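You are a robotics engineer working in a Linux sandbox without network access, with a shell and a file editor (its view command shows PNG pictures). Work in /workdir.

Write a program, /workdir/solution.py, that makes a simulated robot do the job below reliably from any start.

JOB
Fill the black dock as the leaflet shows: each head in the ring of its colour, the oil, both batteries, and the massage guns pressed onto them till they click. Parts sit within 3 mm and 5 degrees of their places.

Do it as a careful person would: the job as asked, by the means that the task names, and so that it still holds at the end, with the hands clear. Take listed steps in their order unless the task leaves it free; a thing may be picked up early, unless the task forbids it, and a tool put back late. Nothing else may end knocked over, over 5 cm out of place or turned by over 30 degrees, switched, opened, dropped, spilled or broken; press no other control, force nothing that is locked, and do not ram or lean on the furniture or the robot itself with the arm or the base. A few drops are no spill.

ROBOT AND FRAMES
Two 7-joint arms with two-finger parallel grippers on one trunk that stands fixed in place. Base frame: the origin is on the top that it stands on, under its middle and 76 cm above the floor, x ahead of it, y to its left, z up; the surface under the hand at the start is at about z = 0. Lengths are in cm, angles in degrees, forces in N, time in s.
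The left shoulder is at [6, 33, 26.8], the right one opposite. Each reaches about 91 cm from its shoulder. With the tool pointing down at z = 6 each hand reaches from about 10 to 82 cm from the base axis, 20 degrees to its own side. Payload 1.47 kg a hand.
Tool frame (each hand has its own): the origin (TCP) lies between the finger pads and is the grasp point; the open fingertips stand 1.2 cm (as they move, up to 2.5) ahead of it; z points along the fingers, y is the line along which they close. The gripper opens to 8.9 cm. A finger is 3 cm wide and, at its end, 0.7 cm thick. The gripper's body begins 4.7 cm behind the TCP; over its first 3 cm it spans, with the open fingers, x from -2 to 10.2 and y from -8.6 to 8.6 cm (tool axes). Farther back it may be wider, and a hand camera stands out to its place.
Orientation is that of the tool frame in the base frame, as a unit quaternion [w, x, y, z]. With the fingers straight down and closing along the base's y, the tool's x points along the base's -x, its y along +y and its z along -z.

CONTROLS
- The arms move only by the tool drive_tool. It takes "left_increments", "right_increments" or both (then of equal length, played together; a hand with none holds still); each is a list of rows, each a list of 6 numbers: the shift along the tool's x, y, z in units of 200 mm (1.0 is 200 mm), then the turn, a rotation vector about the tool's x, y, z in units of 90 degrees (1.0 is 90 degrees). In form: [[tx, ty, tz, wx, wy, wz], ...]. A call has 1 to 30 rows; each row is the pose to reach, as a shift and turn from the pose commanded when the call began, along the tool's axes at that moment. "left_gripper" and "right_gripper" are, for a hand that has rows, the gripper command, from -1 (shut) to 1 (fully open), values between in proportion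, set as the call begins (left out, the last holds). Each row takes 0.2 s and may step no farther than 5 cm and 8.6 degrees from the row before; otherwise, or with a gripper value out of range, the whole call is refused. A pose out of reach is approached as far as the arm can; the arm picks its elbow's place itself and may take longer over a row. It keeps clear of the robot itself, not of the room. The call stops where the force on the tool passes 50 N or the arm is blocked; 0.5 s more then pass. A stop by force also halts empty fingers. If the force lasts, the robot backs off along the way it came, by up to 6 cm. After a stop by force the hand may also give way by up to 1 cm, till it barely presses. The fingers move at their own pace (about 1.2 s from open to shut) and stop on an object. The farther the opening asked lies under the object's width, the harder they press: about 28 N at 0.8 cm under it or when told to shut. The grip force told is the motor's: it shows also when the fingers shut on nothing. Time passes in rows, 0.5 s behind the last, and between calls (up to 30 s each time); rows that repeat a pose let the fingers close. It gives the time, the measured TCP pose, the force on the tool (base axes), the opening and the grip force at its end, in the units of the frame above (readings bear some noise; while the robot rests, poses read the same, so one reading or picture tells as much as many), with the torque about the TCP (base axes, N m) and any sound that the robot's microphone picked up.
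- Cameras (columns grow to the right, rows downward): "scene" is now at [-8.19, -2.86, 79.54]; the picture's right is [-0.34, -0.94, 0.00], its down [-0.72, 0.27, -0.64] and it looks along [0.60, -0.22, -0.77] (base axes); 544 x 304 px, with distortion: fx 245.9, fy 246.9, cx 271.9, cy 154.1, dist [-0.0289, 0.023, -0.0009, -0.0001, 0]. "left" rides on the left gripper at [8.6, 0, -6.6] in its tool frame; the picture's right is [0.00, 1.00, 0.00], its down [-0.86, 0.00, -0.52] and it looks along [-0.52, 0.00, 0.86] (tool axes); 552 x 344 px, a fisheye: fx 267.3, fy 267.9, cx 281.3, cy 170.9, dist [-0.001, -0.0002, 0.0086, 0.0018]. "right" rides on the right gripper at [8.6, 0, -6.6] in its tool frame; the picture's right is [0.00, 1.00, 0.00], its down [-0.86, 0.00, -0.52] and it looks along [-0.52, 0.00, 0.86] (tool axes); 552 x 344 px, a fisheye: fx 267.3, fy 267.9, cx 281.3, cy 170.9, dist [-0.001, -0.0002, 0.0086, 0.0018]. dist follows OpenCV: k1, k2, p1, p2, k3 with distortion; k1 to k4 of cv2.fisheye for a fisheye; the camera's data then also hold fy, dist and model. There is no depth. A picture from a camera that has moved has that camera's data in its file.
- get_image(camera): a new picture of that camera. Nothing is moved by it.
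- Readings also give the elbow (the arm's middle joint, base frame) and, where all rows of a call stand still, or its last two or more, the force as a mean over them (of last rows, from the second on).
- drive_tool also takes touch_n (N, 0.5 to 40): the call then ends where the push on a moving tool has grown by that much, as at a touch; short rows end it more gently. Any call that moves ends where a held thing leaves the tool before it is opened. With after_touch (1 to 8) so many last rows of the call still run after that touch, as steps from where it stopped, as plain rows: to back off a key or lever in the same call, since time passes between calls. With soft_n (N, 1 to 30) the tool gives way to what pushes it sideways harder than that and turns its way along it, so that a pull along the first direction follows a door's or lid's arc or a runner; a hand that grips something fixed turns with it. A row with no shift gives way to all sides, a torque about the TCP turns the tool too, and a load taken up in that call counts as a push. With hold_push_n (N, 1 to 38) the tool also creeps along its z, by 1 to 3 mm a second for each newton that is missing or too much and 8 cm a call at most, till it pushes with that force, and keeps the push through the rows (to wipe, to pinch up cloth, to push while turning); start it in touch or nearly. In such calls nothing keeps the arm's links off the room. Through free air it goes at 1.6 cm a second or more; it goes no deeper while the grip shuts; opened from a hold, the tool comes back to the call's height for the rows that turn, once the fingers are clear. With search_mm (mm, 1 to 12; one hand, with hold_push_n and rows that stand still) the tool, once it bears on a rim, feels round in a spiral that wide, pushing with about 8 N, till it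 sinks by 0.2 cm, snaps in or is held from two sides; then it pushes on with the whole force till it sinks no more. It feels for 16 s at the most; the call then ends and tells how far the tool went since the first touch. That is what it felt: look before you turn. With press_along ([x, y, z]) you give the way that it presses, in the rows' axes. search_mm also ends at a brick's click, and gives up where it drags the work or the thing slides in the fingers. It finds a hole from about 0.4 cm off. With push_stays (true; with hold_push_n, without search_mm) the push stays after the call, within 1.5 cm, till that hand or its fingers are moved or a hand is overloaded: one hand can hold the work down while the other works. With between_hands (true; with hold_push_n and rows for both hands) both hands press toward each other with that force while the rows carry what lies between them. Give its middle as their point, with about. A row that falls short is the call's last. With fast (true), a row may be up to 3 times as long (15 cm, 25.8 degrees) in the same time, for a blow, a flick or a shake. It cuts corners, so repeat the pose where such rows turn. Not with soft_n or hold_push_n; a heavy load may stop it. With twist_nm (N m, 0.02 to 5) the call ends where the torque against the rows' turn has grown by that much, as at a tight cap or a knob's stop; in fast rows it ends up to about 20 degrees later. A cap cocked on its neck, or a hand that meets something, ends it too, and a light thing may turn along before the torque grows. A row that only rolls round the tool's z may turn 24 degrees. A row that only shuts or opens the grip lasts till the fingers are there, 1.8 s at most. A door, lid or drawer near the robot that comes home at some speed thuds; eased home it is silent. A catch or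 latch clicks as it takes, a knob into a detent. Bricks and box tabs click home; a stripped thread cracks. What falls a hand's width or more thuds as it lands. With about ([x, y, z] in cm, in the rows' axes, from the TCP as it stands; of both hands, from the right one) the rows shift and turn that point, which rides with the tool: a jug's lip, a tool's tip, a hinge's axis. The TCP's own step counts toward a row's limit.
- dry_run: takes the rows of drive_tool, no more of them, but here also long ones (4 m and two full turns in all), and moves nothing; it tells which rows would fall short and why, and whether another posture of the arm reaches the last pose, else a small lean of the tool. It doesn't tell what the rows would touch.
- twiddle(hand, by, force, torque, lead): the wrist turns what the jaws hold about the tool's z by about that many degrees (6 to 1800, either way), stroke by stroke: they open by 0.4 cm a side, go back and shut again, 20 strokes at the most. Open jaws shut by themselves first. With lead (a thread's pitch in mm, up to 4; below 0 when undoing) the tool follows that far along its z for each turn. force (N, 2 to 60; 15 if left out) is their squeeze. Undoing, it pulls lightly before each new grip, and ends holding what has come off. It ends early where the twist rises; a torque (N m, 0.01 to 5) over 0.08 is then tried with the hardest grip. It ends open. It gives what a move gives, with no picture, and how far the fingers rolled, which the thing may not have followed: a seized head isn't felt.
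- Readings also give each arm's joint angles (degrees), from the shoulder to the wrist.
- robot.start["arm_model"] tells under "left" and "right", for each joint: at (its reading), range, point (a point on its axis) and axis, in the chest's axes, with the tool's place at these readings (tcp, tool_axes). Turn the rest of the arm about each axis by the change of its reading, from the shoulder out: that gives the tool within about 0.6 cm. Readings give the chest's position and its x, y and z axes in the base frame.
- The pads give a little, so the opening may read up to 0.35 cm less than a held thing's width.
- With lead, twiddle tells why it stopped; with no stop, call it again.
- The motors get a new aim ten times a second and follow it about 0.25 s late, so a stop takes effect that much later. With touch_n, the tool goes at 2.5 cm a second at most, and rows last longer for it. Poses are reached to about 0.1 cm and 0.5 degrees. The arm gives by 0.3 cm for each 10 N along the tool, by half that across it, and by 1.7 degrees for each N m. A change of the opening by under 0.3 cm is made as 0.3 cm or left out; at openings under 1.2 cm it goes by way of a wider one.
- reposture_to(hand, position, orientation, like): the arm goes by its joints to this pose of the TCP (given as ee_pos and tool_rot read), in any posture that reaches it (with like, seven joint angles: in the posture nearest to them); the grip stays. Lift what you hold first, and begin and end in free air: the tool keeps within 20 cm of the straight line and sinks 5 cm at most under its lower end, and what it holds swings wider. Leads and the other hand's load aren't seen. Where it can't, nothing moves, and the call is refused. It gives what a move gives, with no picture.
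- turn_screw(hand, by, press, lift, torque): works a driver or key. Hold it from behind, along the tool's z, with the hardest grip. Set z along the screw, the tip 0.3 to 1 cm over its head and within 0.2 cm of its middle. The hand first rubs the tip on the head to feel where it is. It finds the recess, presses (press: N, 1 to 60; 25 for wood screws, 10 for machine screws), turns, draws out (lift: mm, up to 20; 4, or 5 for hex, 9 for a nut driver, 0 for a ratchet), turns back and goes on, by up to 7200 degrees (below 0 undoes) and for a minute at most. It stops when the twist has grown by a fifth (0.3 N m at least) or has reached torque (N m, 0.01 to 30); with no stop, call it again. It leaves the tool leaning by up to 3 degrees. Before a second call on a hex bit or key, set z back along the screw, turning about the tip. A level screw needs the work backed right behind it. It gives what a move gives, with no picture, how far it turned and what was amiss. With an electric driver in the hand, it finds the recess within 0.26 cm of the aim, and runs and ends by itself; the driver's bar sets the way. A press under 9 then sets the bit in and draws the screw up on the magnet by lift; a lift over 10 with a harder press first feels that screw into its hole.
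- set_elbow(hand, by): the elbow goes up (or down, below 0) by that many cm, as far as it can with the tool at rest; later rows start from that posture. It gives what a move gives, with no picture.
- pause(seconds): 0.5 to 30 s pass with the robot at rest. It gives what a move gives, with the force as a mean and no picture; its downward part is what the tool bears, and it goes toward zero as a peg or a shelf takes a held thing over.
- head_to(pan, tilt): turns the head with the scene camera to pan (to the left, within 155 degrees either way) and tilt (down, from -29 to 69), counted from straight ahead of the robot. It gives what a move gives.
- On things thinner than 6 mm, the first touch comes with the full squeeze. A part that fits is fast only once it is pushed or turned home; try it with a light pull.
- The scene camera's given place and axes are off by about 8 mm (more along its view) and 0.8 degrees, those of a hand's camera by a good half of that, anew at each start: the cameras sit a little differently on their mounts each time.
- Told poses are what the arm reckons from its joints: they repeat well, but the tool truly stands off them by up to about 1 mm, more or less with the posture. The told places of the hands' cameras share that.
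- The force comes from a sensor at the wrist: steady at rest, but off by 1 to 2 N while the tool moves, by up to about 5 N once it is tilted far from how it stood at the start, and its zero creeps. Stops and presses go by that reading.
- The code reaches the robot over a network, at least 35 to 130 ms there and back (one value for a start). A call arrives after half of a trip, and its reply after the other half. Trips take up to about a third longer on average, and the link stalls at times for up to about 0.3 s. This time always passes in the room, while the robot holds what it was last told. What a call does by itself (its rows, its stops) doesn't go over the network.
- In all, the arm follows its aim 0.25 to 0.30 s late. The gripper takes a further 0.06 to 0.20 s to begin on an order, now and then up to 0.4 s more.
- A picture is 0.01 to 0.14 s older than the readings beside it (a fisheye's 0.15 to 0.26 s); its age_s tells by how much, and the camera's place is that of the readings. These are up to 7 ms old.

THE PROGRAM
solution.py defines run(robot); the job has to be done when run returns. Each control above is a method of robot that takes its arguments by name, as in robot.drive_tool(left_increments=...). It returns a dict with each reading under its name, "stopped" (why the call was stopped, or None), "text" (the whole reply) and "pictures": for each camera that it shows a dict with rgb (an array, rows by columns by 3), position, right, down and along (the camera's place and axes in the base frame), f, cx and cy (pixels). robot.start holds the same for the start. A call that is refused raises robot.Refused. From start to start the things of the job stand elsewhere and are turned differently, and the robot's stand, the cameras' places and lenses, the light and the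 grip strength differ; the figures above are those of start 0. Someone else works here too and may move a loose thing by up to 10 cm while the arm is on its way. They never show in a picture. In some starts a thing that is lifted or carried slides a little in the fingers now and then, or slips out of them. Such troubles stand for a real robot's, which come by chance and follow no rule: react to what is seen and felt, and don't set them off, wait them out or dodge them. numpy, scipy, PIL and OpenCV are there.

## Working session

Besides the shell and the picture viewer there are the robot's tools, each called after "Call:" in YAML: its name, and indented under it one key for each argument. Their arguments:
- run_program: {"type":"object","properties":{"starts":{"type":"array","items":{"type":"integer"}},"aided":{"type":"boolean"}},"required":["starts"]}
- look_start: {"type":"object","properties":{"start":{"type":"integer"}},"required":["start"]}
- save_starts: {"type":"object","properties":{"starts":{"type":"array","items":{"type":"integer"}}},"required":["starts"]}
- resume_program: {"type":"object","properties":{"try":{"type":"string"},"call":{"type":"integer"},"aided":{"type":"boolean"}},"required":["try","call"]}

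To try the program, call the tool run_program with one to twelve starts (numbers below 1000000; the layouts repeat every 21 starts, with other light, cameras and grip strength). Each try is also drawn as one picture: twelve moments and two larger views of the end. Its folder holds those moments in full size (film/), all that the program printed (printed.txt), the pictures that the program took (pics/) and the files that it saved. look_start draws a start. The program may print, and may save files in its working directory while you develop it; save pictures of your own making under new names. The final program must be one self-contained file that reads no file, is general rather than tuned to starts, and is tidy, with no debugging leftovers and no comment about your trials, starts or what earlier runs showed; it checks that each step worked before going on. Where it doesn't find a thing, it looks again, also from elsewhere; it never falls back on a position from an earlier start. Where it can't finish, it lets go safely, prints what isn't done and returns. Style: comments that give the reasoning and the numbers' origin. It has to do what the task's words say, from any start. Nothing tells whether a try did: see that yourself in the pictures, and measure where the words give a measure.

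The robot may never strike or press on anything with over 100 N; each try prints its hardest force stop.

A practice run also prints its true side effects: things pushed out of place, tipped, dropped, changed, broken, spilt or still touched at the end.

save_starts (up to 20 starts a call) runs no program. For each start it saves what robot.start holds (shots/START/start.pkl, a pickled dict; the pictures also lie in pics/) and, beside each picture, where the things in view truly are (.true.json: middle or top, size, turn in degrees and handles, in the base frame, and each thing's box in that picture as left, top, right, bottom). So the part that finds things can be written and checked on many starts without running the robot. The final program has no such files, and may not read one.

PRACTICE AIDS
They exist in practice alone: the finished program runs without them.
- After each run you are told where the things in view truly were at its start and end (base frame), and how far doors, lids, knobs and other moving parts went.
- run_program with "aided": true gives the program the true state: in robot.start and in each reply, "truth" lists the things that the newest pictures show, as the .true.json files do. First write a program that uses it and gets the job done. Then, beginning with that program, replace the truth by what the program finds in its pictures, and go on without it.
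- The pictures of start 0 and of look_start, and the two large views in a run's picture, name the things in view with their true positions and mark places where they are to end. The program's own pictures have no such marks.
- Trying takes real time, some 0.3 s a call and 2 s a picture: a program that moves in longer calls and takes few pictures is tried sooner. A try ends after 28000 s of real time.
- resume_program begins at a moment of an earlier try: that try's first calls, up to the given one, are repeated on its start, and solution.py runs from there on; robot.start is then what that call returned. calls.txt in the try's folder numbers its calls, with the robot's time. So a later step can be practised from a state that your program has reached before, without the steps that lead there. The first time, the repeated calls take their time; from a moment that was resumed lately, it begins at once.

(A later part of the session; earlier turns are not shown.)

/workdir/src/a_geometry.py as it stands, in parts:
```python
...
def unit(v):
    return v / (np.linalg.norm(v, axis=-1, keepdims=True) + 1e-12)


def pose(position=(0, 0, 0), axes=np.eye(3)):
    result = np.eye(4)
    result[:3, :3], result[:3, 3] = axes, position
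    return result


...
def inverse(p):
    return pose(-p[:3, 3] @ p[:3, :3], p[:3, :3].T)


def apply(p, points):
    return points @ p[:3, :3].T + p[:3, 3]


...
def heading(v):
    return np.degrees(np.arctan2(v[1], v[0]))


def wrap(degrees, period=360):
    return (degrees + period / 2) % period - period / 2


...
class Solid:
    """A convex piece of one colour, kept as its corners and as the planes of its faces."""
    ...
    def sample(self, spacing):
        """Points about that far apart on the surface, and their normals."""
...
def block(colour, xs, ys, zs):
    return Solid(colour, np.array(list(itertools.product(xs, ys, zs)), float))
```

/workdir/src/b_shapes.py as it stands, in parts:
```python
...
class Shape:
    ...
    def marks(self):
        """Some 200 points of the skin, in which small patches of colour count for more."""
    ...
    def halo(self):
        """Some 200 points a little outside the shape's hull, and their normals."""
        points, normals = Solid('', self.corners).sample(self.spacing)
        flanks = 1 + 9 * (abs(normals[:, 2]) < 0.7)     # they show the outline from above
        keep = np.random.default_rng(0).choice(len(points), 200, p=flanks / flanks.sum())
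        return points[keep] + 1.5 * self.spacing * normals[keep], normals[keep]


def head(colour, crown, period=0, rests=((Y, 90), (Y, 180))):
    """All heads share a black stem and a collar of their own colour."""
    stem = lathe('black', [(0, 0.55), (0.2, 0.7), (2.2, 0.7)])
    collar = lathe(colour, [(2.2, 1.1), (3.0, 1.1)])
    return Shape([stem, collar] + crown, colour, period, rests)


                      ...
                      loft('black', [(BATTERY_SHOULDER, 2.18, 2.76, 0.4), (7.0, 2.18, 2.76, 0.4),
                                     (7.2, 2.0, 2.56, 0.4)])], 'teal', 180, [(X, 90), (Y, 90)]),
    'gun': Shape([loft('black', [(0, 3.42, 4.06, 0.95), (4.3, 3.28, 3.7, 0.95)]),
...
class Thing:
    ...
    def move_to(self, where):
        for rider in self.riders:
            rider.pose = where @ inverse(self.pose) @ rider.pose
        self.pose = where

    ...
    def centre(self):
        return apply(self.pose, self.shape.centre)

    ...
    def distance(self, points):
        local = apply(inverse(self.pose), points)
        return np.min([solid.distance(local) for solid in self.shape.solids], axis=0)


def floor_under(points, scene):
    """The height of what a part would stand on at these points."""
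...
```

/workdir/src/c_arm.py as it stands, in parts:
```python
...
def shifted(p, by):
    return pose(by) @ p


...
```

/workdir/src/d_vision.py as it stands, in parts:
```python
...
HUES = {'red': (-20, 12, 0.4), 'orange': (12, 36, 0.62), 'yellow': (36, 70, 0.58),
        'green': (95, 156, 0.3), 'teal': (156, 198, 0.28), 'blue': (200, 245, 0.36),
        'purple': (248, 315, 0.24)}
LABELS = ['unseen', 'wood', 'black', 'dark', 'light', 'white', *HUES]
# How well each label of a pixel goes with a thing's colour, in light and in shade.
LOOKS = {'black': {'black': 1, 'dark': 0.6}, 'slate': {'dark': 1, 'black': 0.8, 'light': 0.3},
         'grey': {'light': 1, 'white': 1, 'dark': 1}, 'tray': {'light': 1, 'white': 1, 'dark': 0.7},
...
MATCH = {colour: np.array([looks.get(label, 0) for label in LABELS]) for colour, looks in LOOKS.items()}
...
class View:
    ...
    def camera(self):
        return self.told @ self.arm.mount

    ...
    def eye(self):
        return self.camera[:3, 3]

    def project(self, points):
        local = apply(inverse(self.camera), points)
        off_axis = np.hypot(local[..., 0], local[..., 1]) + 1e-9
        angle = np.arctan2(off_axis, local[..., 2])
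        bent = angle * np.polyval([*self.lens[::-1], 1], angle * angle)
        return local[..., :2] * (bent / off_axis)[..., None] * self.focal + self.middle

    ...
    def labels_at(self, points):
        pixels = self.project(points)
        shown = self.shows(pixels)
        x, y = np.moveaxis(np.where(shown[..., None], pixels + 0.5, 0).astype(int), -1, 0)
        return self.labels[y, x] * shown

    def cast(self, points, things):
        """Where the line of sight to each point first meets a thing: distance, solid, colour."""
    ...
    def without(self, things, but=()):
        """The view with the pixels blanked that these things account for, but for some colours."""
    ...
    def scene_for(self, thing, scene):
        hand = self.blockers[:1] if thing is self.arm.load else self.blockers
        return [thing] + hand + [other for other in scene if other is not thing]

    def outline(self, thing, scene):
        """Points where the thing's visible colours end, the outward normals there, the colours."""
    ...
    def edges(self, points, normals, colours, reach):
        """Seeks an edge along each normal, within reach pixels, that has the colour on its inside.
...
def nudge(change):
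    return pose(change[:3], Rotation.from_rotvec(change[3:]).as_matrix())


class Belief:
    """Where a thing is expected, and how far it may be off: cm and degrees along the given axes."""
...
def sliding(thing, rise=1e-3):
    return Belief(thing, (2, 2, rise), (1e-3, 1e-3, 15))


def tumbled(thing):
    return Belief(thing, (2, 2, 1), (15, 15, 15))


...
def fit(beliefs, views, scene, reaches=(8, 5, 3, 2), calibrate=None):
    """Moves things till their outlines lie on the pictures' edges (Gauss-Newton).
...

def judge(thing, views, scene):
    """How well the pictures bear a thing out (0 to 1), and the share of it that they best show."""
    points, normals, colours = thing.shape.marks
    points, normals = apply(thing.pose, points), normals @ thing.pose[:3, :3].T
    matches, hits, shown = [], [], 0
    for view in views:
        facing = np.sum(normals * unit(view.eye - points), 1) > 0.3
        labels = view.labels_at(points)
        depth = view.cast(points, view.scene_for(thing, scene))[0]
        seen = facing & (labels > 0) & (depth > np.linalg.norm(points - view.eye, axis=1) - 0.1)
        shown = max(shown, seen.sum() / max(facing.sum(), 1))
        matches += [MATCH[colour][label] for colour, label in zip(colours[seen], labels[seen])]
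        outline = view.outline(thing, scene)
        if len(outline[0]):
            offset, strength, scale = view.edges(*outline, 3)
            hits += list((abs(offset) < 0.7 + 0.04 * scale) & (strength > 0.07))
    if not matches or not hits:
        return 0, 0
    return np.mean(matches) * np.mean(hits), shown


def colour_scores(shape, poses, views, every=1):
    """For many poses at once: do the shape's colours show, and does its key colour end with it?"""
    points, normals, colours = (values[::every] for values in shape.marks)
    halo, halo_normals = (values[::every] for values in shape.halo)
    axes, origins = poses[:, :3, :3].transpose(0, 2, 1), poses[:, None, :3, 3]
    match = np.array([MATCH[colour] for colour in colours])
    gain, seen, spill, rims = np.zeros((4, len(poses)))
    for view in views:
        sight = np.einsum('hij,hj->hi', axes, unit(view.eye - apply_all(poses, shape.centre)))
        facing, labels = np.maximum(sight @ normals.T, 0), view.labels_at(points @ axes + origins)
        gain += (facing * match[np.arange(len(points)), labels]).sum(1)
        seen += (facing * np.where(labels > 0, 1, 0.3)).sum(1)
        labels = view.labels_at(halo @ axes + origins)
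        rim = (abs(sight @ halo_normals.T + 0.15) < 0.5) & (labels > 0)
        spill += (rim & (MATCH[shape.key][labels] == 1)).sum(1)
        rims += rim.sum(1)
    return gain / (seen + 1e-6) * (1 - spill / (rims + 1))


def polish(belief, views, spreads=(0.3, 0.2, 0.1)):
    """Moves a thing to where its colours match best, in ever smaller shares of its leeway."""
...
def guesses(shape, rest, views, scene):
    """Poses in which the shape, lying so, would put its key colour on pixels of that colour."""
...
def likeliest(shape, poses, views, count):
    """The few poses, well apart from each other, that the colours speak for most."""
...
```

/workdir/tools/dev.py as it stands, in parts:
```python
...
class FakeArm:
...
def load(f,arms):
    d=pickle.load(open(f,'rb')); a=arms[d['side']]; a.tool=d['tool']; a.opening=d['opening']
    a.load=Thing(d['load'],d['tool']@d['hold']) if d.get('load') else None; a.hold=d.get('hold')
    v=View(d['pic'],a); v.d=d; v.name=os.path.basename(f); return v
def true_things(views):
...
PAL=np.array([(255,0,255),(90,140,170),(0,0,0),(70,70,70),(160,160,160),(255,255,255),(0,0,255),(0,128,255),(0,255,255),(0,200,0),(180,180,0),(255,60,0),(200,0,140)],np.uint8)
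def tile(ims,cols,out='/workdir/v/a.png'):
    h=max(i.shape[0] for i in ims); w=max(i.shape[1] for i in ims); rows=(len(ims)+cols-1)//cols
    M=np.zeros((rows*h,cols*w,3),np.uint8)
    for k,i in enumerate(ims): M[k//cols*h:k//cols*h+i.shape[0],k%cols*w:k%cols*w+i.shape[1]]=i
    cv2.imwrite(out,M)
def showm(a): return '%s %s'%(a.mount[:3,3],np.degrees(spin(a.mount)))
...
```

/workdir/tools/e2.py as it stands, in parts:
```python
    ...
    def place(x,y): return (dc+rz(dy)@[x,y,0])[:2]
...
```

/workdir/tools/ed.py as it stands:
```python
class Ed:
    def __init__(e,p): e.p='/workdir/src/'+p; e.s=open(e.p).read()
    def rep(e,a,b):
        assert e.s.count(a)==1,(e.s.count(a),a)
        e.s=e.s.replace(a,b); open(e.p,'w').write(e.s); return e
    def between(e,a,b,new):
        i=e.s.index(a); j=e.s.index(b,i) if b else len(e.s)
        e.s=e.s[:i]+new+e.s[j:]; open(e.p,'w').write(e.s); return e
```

View /workdir/v/a.png

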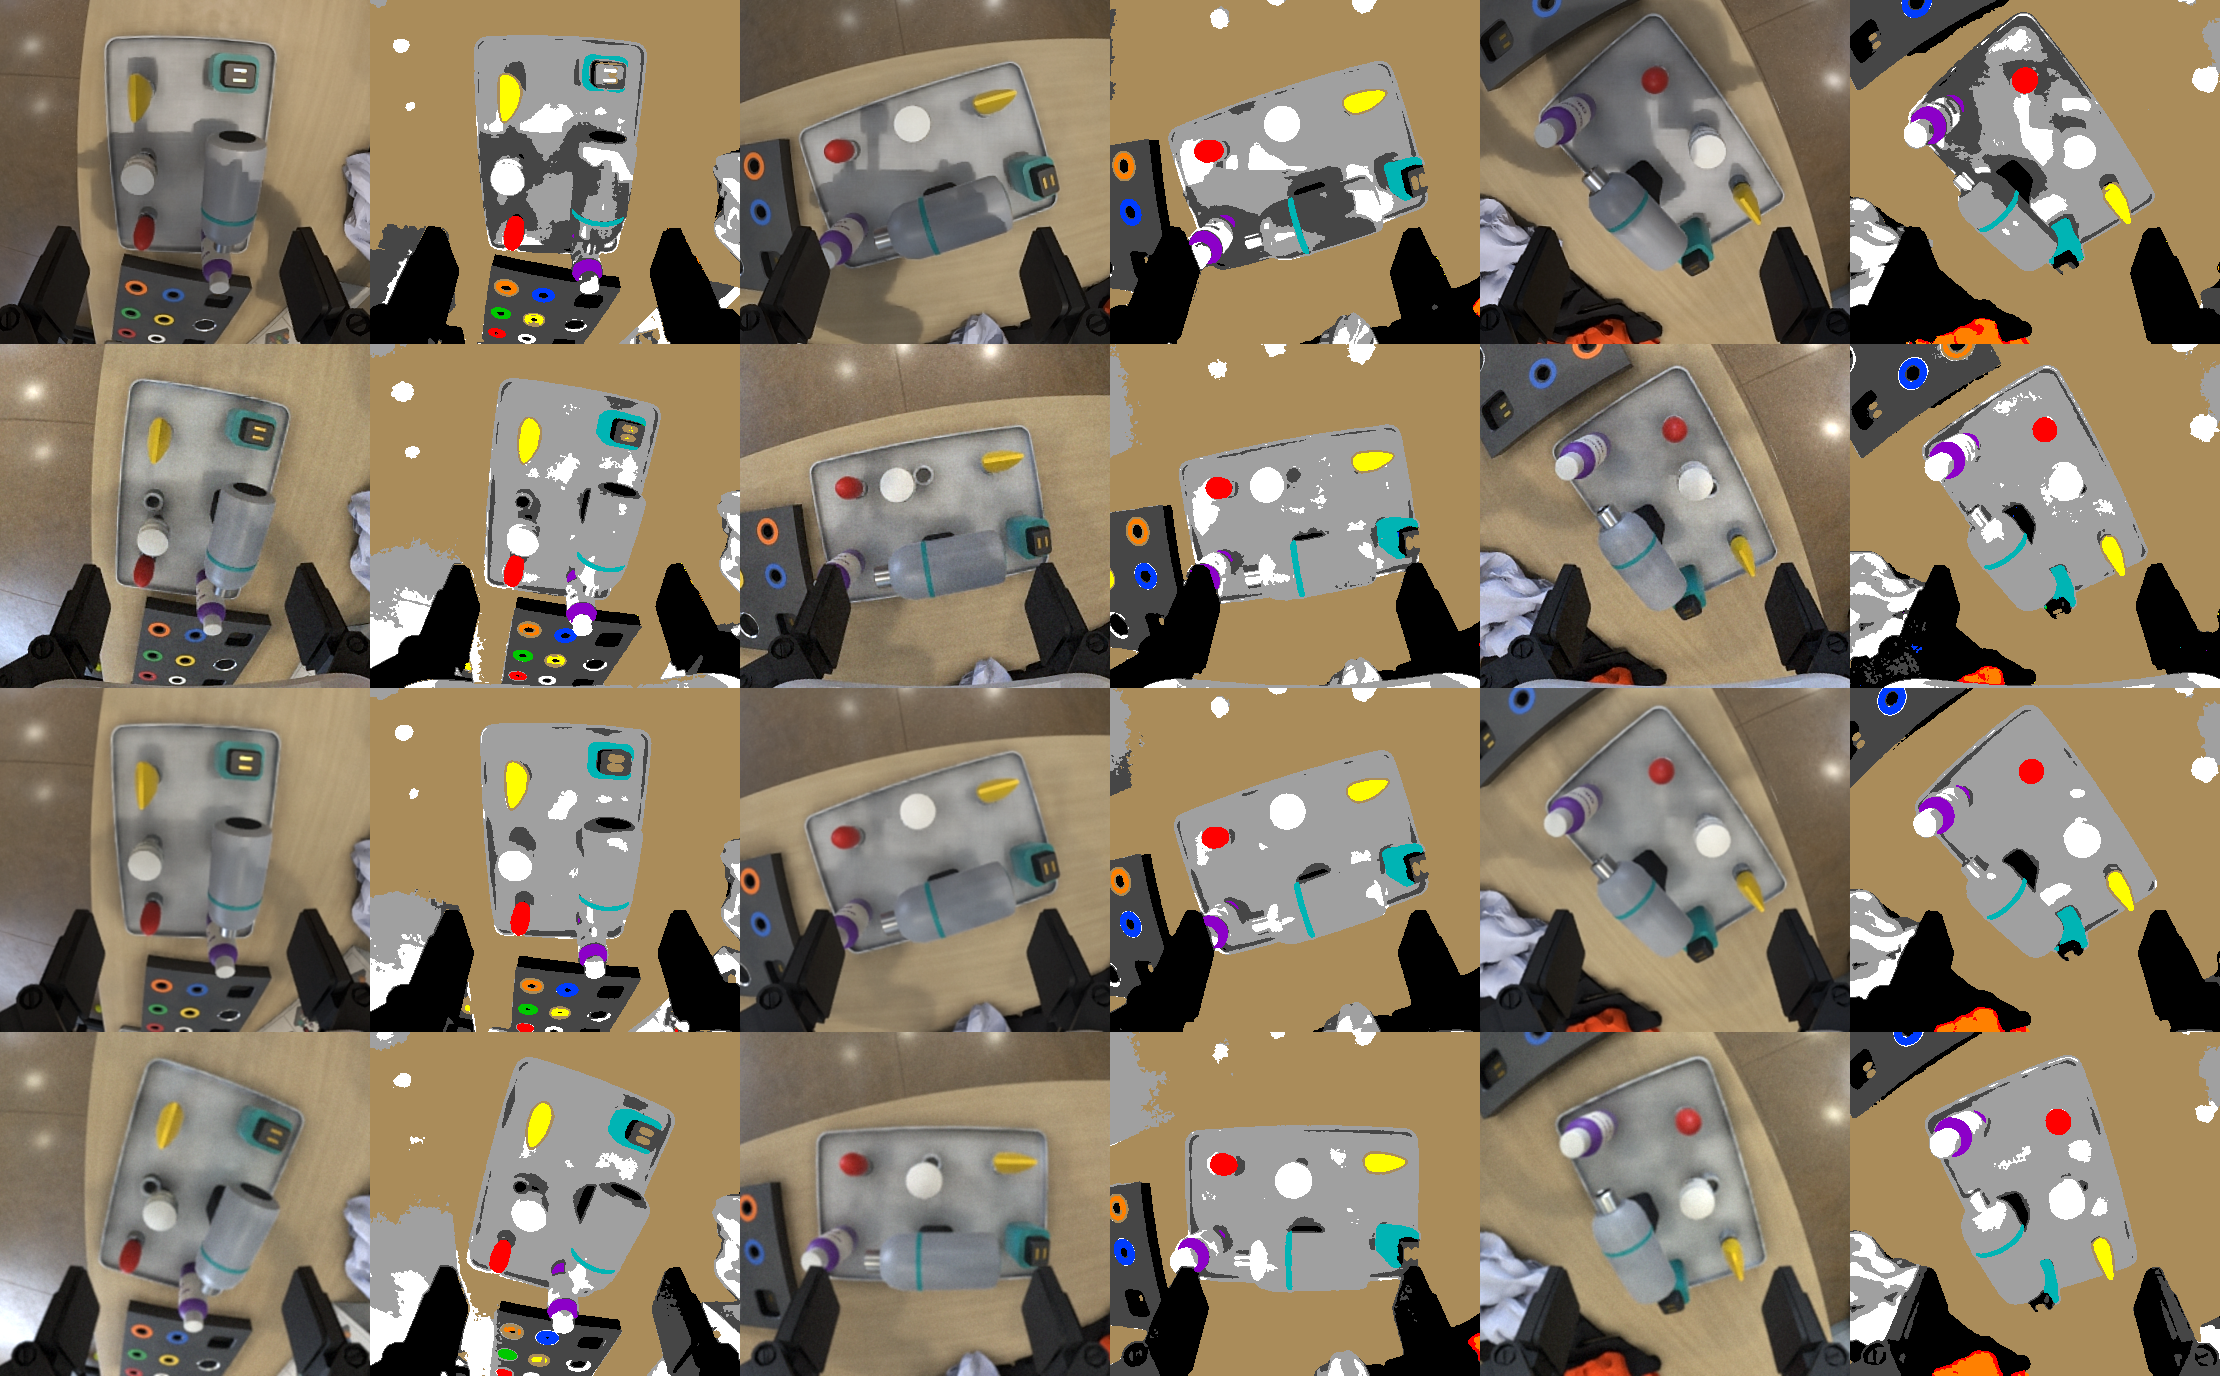

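```bash
cd /workdir; python - <<'E'
exec(open('tools/ed.py').read())
e=Ed('d_vision.py')
e.between("LOOKS = {","MATCH =","""LOOKS = {'black': {'black': 1, 'dark': 0.85}, 'slate': {'dark': 1, 'black': 0.9, 'light': 0.6},
         'grey': {'light': 1, 'white': 1, 'dark': 1}, 'tray': {'light': 1, 'white': 1, 'dark': 1},
         'steel': {'light': 1, 'white': 1, 'dark': 1, 'black': 1, 'wood': 0.5},
         'white': {'white': 1, 'light': 0.75, 'dark': 0.3},
         'paper': {'light': 1, 'white': 1, 'dark': 0.9, 'black': 0.8},
         **{colour: {colour: 1} for colour in HUES}}
""")
e.rep("    match = np.array([MATCH[colour] for colour in colours])\n    gain, seen","    match = np.array([MATCH[colour] for colour in colours]) ** 3     # favours the plain cases\n    gain, seen")
e=Ed('b_shapes.py')
e.rep("""(7.2, 2.0, 2.56, 0.4)])], 'teal'""","""(7.2, 2.0, 2.56, 0.4)]),
                      block('', (-0.7, 0.7), (-0.8, 0.8), (7.2, 7.22))], 'teal'""")
E
cat > tools/t1.py <<'E'
exec(open('/workdir/tools/dev.py').read())
d='/workdir/runs/014_start35'
arms={s:FakeArm(s) for s in('left','right')}
V={os.path.basename(f)[2:-4]:load(f,arms) for f in sorted(glob.glob(d+'/p_*.pkl'))}
arms['right'].mount=nudge(np.r_[-0.27,0.08,-1.13,np.radians([0.26,0.09,0.34])])
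T=true_things(V.values()); g=lambda c:[v for k,v in V.items() if k[0]==c]
tr=min([t for t in T if t.kind=='tray'],key=lambda t:t.centre[1]); tr.pose[2,3]=0
known=[t for t in T if t.kind!='tray' and t.centre[1]<-12]
U=[v.without(v.blockers+known) for v in g('r')]
P=np.array([tr.pose@pose((x,0,0)) for x in np.arange(-4,4.1,1)]); print(colour_scores(tr.shape,P,U))
P=np.array([tr.pose@pose((0,x,0)) for x in np.arange(-4,4.1,1)]); print(colour_scores(tr.shape,P,U))
ims=[]
for v in U:
    im=PAL[v.labels].copy(); h,n=tr.shape.halo; s=unit(v.eye-tr.centre)@tr.pose[:3,:3]; rim=abs(n@s+.15)<.5
    for u in v.project(apply(tr.pose,h[rim])): cv2.circle(im,tuple(u.astype(int)),1,(0,255,0),-1)
    for u in v.project(apply(tr.pose,tr.shape.marks[0][tr.shape.marks[1]@s>.2])): cv2.circle(im,tuple(u.astype(int)),1,(255,0,0),-1)
    ims.append(im)
tile(ims,3)
G=guesses(tr.shape,np.eye(4),U,[]); 
for p in likeliest(tr.shape,G,U,6): print((inverse(tr.pose)@p)[:3,3],heading(p[:3,0]),colour_scores(tr.shape,p[None],U))
E
python tools/t1.py
```

```text
[0.65 0.66 0.67 0.69 0.85 0.76 0.75 0.75 0.73]
[0.56 0.64 0.62 0.64 0.85 0.57 0.44 0.42 0.45]
[ 0.22 -0.3   0.  ] 89.99999999999999 [0.79]
[5.28 0.42 0.  ] 89.99999999999999 [0.68]
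[-4.97  0.94  0.  ] 165.0 [0.58]
[-5.06  0.82  0.  ] 89.99999999999999 [0.57]
[5.36 0.54 0.  ] 165.0 [0.56]
[12.19  3.65  0.  ] 135.0 [0.54]
```

View /workdir/v/a.png

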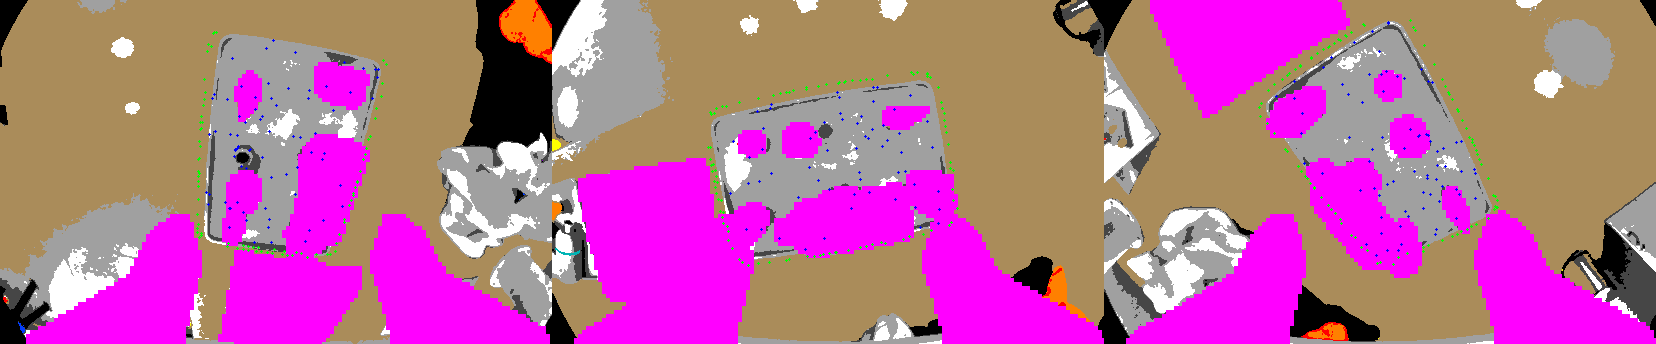

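```bash
cd /workdir; python - <<'E'
exec(open('tools/ed.py').read())
e=Ed('b_shapes.py')
e.between('''        """Some 200 points a little''','def head(','''        """Some 200 points outside the shape's hull, at various distances, and their normals."""
        points, normals = Solid('', self.corners).sample(self.spacing)
        flanks = 1 + 9 * (abs(normals[:, 2]) < 0.7)     # they make the outline as seen from above
        keep = np.random.default_rng(0).choice(len(points), 200, p=flanks / flanks.sum())
        away = np.linspace(0.5, 4, 200)[:, None] * self.spacing
        return points[keep] + away * normals[keep], normals[keep]


''')
e=Ed('d_vision.py')
e.between("def judge(","def colour_scores",'''def judge(thing, views, scene):
    """How well the pictures bear a thing out (0 to 1), and how many of them show enough of it."""
    points, normals, colours = thing.shape.marks
    points, normals = apply(thing.pose, points), normals @ thing.pose[:3, :3].T
    matches, hits, witnesses = [], [], 0
    for view in views:
        facing = np.sum(normals * unit(view.eye - points), 1) > 0.3
        labels = view.labels_at(points)
        depth = view.cast(points, view.scene_for(thing, scene))[0]
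        seen = facing & (labels > 0) & (depth > np.linalg.norm(points - view.eye, axis=1) - 0.1)
        witnesses += seen.sum() > 0.4 * facing.sum()
        matches += [MATCH[colour][label] for colour, label in zip(colours[seen], labels[seen])]
        rim, outward, inside = view.outline(thing, scene)
        if len(rim):
            offset, strength, scale = view.edges(rim, outward, inside, 3)
            beyond = np.array(LABELS)[view.labels_at(rim + 4 * outward / scale[:, None])]
            goes_on = (beyond == inside) & np.isin(beyond, list(HUES))
            hits += list((abs(offset) < 0.7 + 0.04 * scale) & (strength > 0.07) & ~goes_on)
    if not matches or not hits:
        return 0, 0
    return np.mean(matches) * np.mean(hits), witnesses


''')
e.s+='''

def calibrate_roughly(arm, views, dock):
    """Shifts a camera's mount so that its views, each by itself, see the dock in one place."""
    rows, shifts = [np.c_[np.zeros((3, 2)), np.eye(3) * 0.1]], [np.zeros(3)]
    for view in views:
        seen = Thing('dock', dock.pose)
        polish(sliding(seen), [view], (0.4, 0.2, 0.1))
        fit([sliding(seen, rise=1)], [view], [], (8, 6, 4, 3, 2))
        score, witnesses = judge(seen, [view], [])
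        if witnesses and score > 0.4:
            rows.append(np.c_[np.eye(3, 2), -view.camera[:3, :3]])
            shifts.append(seen.centre - dock.centre)
    rows.append(np.eye(2, 5) * 0.1)
    x, y, *mount = np.linalg.lstsq(np.vstack(rows), np.hstack(shifts + [0, 0]), rcond=None)[0]
    dock.move_to(shifted(dock.pose, (x, y, 0)))
    arm.mount = arm.mount @ pose(mount)
'''
open(e.p,'w').write(e.s)
E
cat > src/e_world.py <<'E'


# ---------------------------------------------------------------------------------------------
# What is where.
# ---------------------------------------------------------------------------------------------

FURNISHINGS = ('dock', 'leaflet', 'tray')
# Things that are really there score 0.5 to 0.9 with judge(), mistaken ones seldom over 0.4.
LIKELY, CERTAIN = 0.4, 0.55


def as_it_rests(thing, rise=1e-3):
    return tumbled(thing) if thing.tilt > 0.5 else sliding(thing, rise)


class World:
    def __init__(self):
        # In the order of the search: the oil's white cap would pass for the cushion, and a
        # battery's teal for a gun's band. Trays show best once what stands in them is known.
        self.everything = [Thing(kind, np.eye(4)) for kind in (
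            'dock', 'leaflet', 'oil', 'battery', 'battery', 'gun', 'gun', 'ball', 'flat', 'bullet',
            'fork', 'wedge', 'cushion', 'tray', 'tray')]
        self.dock, self.leaflet = self.everything[:2]
        self.things = []            # those whose place is known
        self.hunches = {}           # for lost things, a spot where they may have been seen

    @property
    def lost(self):
        return [thing for thing in self.everything if thing not in self.things]

    def possible(self, thing):
        """Does the thing keep out of the table and of the others?"""
        points = apply(thing.pose, thing.shape.marks[0])
        if thing.kind in FURNISHINGS:
            return np.mean(floor_under(points, self.things) > 0) < 0.05
        return points[:, 2].min() > -0.4 and all(
            np.mean(other.distance(points) < -0.1) < 0.1
            for other in self.things if other.kind not in FURNISHINGS)

    def trials(self, thing, rests, views, unexplained):
        """Fits the thing at its likeliest poses. Yields those that can be, with their scores."""
        shape, part = thing.shape, thing.kind not in FURNISHINGS
        scene = self.things + thing.riders
        poses = np.vstack([guesses(shape, rest, unexplained, scene * part) for rest in rests])
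        for start in likeliest(shape, poses, unexplained, 6):
            thing.move_to(start)
            # Whether a part stands on a tray, 0.4 cm up, may not be known yet.
            rise = 0.3 if part else 1e-3
            polish(as_it_rests(thing, rise), unexplained)
            fit([as_it_rests(thing, rise)], views, scene, (10, 6, 4, 3, 2))
            score, witnesses = judge(thing, views, scene)
            LOG.append((thing.kind, score, witnesses, thing.pose, self.possible(thing), colour_scores(shape,start[None],unexplained)[0]))
            if witnesses >= min(2, len(views)) and self.possible(thing):
                yield score, thing.pose

    def search(self, views, target, only=None):
        """Looks for lost things in views of a target. Far from it, the proof must be stronger."""
        off_parts = [view.without(view.blockers + self.things, ('slate', 'tray')) for view in views]
        for thing in only or self.everything:
            if thing in self.things:
                continue
            unexplained = off_parts
            if thing.kind in FURNISHINGS:
                unexplained = [view.without(self.things) for view in off_parts]
            last_seen, score, best = thing.pose, 0, None
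            for rests in (thing.shape.rests[:1], thing.shape.rests[1:]):
                if rests and score < CERTAIN + 0.1:
                    score, best = max([(score, best), *self.trials(thing, rests, views, unexplained)],
                                      key=lambda trial: trial[0])
            if score > LIKELY:
                thing.move_to(best)
                if score > CERTAIN or np.linalg.norm((thing.centre - target)[:2]) < 12:
                    found = [thing] + thing.riders
                    self.things += found
                    off_parts = [view.without(found, ('slate', 'tray')) for view in off_parts]
                    continue
                self.hunches[thing] = thing.centre
            thing.move_to(last_seen)
LOG=[]
E
cat > tools/t_search.py <<'E'
exec(open('/workdir/tools/dev.py').read())
def err(t,T):
    u=min([u for u in T if u.kind==t.kind],key=lambda u:np.linalg.norm(u.centre-t.centre)); d=t.centre-u.centre
    return np.linalg.norm(d),'%s y%.0f t%.0f/%.0f'%(d,wrap(heading(t.pose[:3,0])-u.t['yaw'],t.shape.period or 1e-9),t.tilt,u.t['tilt'] or 0)
for d in sorted(glob.glob('/workdir/runs/014_*'))[int(sys.argv[1]):int(sys.argv[2])]:
    arms={s:FakeArm(s) for s in('left','right')}
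    V={os.path.basename(f)[2:-4]:load(f,arms) for f in sorted(glob.glob(d+'/p_*.pkl'))}
    T=true_things(V.values()); print(d); W=World(); g=lambda c:[v for k,v in V.items() if k[0]==c]
    t0=time.time()
    W.search([V['o0']],np.array([56,-22,0]),[W.dock])
    calibrate_roughly(arms['right'],g('d')[:3],W.dock); print(showm(arms['right']))
    fit([sliding(W.dock)],g('d')[:3]+g('o')[:1],W.things,(6,4,3,2),arms['right']); 
    fit([Belief(W.dock,(.01,)*3,(.01,)*3)],g('l'),W.things,(12,8,5,3,2),arms['left']); print(showm(arms['right']),showm(arms['left']),err(W.dock,T)[1],'%.0fs'%(time.time()-t0))
    for c,tg in (('r',(60,-52,0)),('l',(60,6,0))):
        LOG.clear(); before=list(W.things); W.search([v for v in g(c) if v.name!='p_l_.pkl'][:3],np.array(tg),[t for t in W.everything if t.kind!='leaflet'])
        for t in W.things:
            if t not in before: print(c,'%8s %.2f %d'%(t.kind,*judge(t,g(c),W.things)),'c%.2f'%max(l[5] for l in LOG if l[3] is t.pose),err(t,T)[1])
        bad=[(s,k,sh,p[:3,3],cs) for k,s,sh,p,o,cs in LOG if err(Thing(k,p),T)[0]>1 and sh>1 and o]
        print('   false:',*['%s %.2f c%.2f %s'%(k,s,cs,p.round()) for s,k,sh,p,cs in sorted(bad,key=lambda b:-b[0])[:3]],len(LOG),'%.0fs'%(time.time()-t0))
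    print('lost',[t.kind for t in W.lost])
E
export OMP_NUM_THREADS=1; python tools/t_search.py 0 3 > v/o1.txt 2>&1 & python tools/t_search.py 3 6 > v/o2.txt 2>&1; wait; cat v/o1.txt v/o2.txt
```

```text
/workdir/runs/014_start20
[0.02 0.43 0.09] [0. 0. 0.]
[0.03 0.5  0.08] [ 0.16 -0.04  0.26] [-0.06  0.32  0.26] [-0.1   0.75 -0.56] [-0.14  0.06 -0.  ] y0 t0/0 2s
r      oil 0.82 3 c0.26 [-0.06  0.07 -0.02] y0 t0/0
r  battery 0.74 3 c0.52 [-0.08  0.08 -0.07] y-0 t0/0
r      gun 0.79 3 c0.81 [-0.06  0.01 -0.04] y-0 t0/0
r   bullet 0.91 3 c0.44 [-0.04  0.09  0.04] y0 t0/0
r    wedge 0.78 3 c0.42 [-0.06  0.12  0.02] y1 t0/0
r  cushion 0.84 3 c0.48 [-0.06  0.12 -0.04] y-0 t0/0
r     tray 0.72 3 c0.76 [-0.17  0.22  0.  ] y-0 t0/0
   false: tray 0.45 c0.67 [ 62. -46.  -0.] gun 0.37 c0.69 [ 58. -47.   0.] ball 0.30 c0.48 [ 36. -71.   0.] 68 15s
l      gun 0.72 5 c0.75 [-0.09  0.07 -0.13] y-0 t0/0
l     ball 0.95 5 c0.43 [-0.09 -0.04 -0.19] y-0 t0/0
l     flat 0.80 5 c0.54 [-0.08 -0.06 -0.26] y0 t0/0
l     fork 0.78 5 c0.35 [-0.13 -0.09 -0.13] y-1 t0/0
l     tray 0.74 5 c0.68 [-0.25 -0.12 -0.  ] y-0 t0/0
   false: gun 0.35 c0.78 [58.  6.  0.] tray 0.24 c0.58 [61.  4. -0.] gun 0.13 c0.70 [60.  6.  0.] 42 22s
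lost ['leaflet', 'battery']
/workdir/runs/014_start23
[ 0.03 -0.49 -0.34] [0. 0. 0.]
[ 0.14 -0.51 -0.36] [-0.04 -0.23  0.08] [-0.49  0.6  -0.21] [-0.19  0.14 -0.11] [ 0.   -0.09  0.  ] y-0 t0/0 1s
r      oil 0.68 3 c0.26 [ 0.06 -0.02 -0.08] y-0 t0/0
r  battery 0.62 3 c0.42 [-0.   -0.1  -0.08] y-1 t0/0
r      gun 0.76 3 c0.79 [ 0.02 -0.07 -0.1 ] y-0 t0/0
r   bullet 0.89 3 c0.66 [ 0.04 -0.05 -0.02] y-0 t0/0
r    wedge 0.82 3 c0.47 [ 0.01 -0.1  -0.02] y-2 t0/0
r  cushion 0.81 3 c0.49 [ 0.07 -0.08 -0.03] y0 t0/0
r     tray 0.78 3 c0.70 [-0.16 -0.2  -0.  ] y-0 t0/0
   false: tray 0.33 c0.57 [ 61. -56.  -0.] gun 0.32 c0.69 [ 58. -49.   0.] tray 0.29 c0.54 [ 58. -46.  -0.] 85 15s
l  battery 0.61 5 c0.42 [ 0.02 -0.17 -0.31] y-0 t0/0
l      gun 0.80 5 c0.83 [ 0.03 -0.21 -0.15] y-3 t92/91
l     ball 0.99 5 c0.30 [ 0.02 -0.14 -0.09] y0 t0/0
l     flat 0.87 5 c0.54 [-0.02 -0.2  -0.33] y0 t0/0
l     fork 0.84 5 c0.61 [-0.04 -0.18 -0.15] y-0 t0/0
l     tray 0.76 5 c0.56 [-0.13 -0.24 -0.  ] y-0 t0/0
   false: tray 0.46 c0.65 [60. 11.  0.] tray 0.29 c0.57 [59. 18.  0.] flat 0.21 c0.28 [66. 41. -0.] 41 22s
lost ['leaflet']
/workdir/runs/014_start26
[0.39 0.09 0.22] [0. 0. 0.]
[ 0.34 -0.22  0.23] [-0.71  0.12  0.49] [-0.31  0.15  0.01] [-0.16  0.31  0.46] [ 0.11  0.06 -0.  ] y-1 t0/0 2s
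r      oil 0.70 3 c0.38 [ 0.18  0.06 -0.04] y0 t0/0
r      gun 0.80 3 c0.76 [ 0.08 -0.04 -0.11] y-1 t0/0
r   bullet 0.90 3 c0.50 [0.13 0.04 0.04] y0 t0/0
r    wedge 0.76 3 c0.36 [ 0.03 -0.08  0.01] y1 t0/0
r  cushion 0.79 3 c0.45 [ 0.16  0.   -0.06] y-0 t0/0
r     tray 0.67 3 c0.70 [-0.02  0.09  0.  ] y-1 t0/0
   false: gun 0.33 c0.71 [ 57. -54.   0.] gun 0.31 c0.70 [ 58. -57.   0.] ball 0.26 c0.59 [ 39. -81.   0.] 95 18s
l  battery 0.72 3 c0.39 [ 0.09  0.08 -0.37] y1 t0/0
l      gun 0.75 3 c0.79 [-0.04  0.03 -0.4 ] y0 t0/0
l     ball 0.91 3 c0.40 [ 0.08  0.   -0.39] y-0 t0/0
l     flat 0.93 3 c0.50 [ 0.03  0.06 -0.48] y0 t0/0
l     fork 0.76 3 c0.66 [ 0.11  0.01 -0.44] y-1 t0/0
l     tray 0.57 3 c0.81 [-0.05  0.08 -0.  ] y0 t0/0
   false: tray 0.35 c0.66 [63.  9.  0.] gun 0.31 c0.77 [60. -1.  0.] tray 0.25 c0.60 [61.  8.  0.] 47 23s
lost ['leaflet', 'battery']
/workdir/runs/014_start35
[0. 0. 0.] [0. 0. 0.]
[0. 0. 0.] [0. 0. 0.] [-0.05 -0.12 -1.27] [ 0.   -0.06  0.9 ] [-57.1  21.2  -0. ] y-86 t0/0 2s
r      gun 0.40 3 c0.71 [ 0.03 -0.36 -0.58] y-1 t0/0
r  cushion 0.40 3 c0.49 [-0.22 -0.17 -0.12] y-0 t0/0
   false: cushion 0.32 c0.54 [ 66. -51.   4.] ball 0.27 c0.49 [ 37. -70.   1.] tray 0.27 c0.57 [ 61. -52.   0.] 145 31s
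   false: battery 0.35 c0.50 [57. 18. -0.] battery 0.35 c0.50 [57. 18. -0.] battery 0.35 c0.47 [57. 18. -0.] 113 52s
lost ['dock', 'leaflet', 'oil', 'battery', 'battery', 'gun', 'ball', 'flat', 'bullet', 'fork', 'wedge', 'tray', 'tray']
/workdir/runs/014_start39
[-0.35 -0.24  0.03] [0. 0. 0.]
[-0.26 -0.13  0.02] [ 0.25 -0.2   0.16] [ 0.37  0.49 -0.78] [-0.22 -0.25  0.01] [ 0.05 -0.05  0.  ] y-1 t0/0 1s
r  battery 0.68 3 c0.32 [-0.07 -0.06 -0.1 ] y-0 t0/0
r      gun 0.83 3 c0.74 [ 0.11 -0.03 -0.12] y-0 t0/0
r   bullet 0.91 3 c0.32 [ 0.09 -0.06  0.06] y0 t0/0
r    wedge 0.78 3 c0.36 [-0.02 -0.16 -0.08] y-2 t0/0
r  cushion 0.83 3 c0.67 [ 0.05 -0.06 -0.07] y0 t0/0
r     tray 0.59 3 c0.72 [-0.11  0.01 -0.  ] y-0 t0/0
   false: ball 0.35 c0.52 [ 39. -77.   1.] ball 0.28 c0.44 [ 37. -74.   0.] ball 0.27 c0.55 [ 41. -73.   2.] 81 14s
l      gun 0.75 5 c0.76 [0.17 0.12 0.05] y-0 t0/0
l     ball 0.94 5 c0.27 [0.2  0.03 0.  ] y-0 t0/0
l     flat 0.88 5 c0.35 [ 0.28  0.17 -0.16] y0 t0/0
l     fork 0.79 5 c0.65 [0.24 0.09 0.03] y-1 t0/0
l     tray 0.87 5 c0.76 [ 0.22  0.16 -0.  ] y-0 t0/0
   false: tray 0.51 c0.55 [61.  2. -0.] gun 0.41 c0.75 [57.  5.  1.] tray 0.41 c0.59 [61. 12.  0.] 43 22s
lost ['leaflet', 'oil', 'battery']
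/workdir/runs/014_start7
[-0.21  0.16 -0.43] [0. 0. 0.]
[-0.2  -0.08 -0.42] [-0.54 -0.01 -0.05] [0.01 0.23 0.38] [0.03 0.07 0.01] [0.04 0.04 0.01] y-0 t0/0 2s
r      oil 0.67 3 c0.42 [ 0.04 -0.02 -0.04] y0 t0/0
r  battery 0.67 3 c0.33 [ 0.15 -0.05 -0.07] y-1 t0/0
r      gun 0.80 3 c0.73 [ 0.04 -0.1  -0.09] y-0 t0/0
r   bullet 0.94 3 c0.39 [ 0.11 -0.07  0.09] y0 t0/0
r    wedge 0.87 3 c0.58 [ 0.14 -0.03 -0.02] y0 t0/0
r  cushion 0.78 3 c0.47 [ 0.08  0.03 -0.03] y-0 t0/0
r     tray 0.67 3 c0.72 [ 0.04 -0.07 -0.  ] y-0 t0/0
   false: tray 0.37 c0.57 [ 62. -46.  -0.] tray 0.30 c0.56 [ 63. -55.   0.] ball 0.27 c0.60 [ 37. -71.   0.] 83 16s
l      gun 0.79 5 c0.75 [0.1  0.11 0.03] y-0 t0/0
l     ball 0.96 5 c0.40 [0.08 0.05 0.02] y-0 t0/0
l     flat 0.92 5 c0.41 [ 0.13  0.05 -0.12] y0 t0/0
l     fork 0.87 5 c0.37 [0.01 0.04 0.05] y1 t0/0
l     tray 0.80 5 c0.68 [ 0.1  -0.04 -0.  ] y0 t0/0
   false: gun 0.36 c0.76 [58.  5.  1.] tray 0.35 c0.58 [62. 12. -0.] tray 0.26 c0.55 [61.  3. -0.] 42 23s
lost ['leaflet', 'battery']
```

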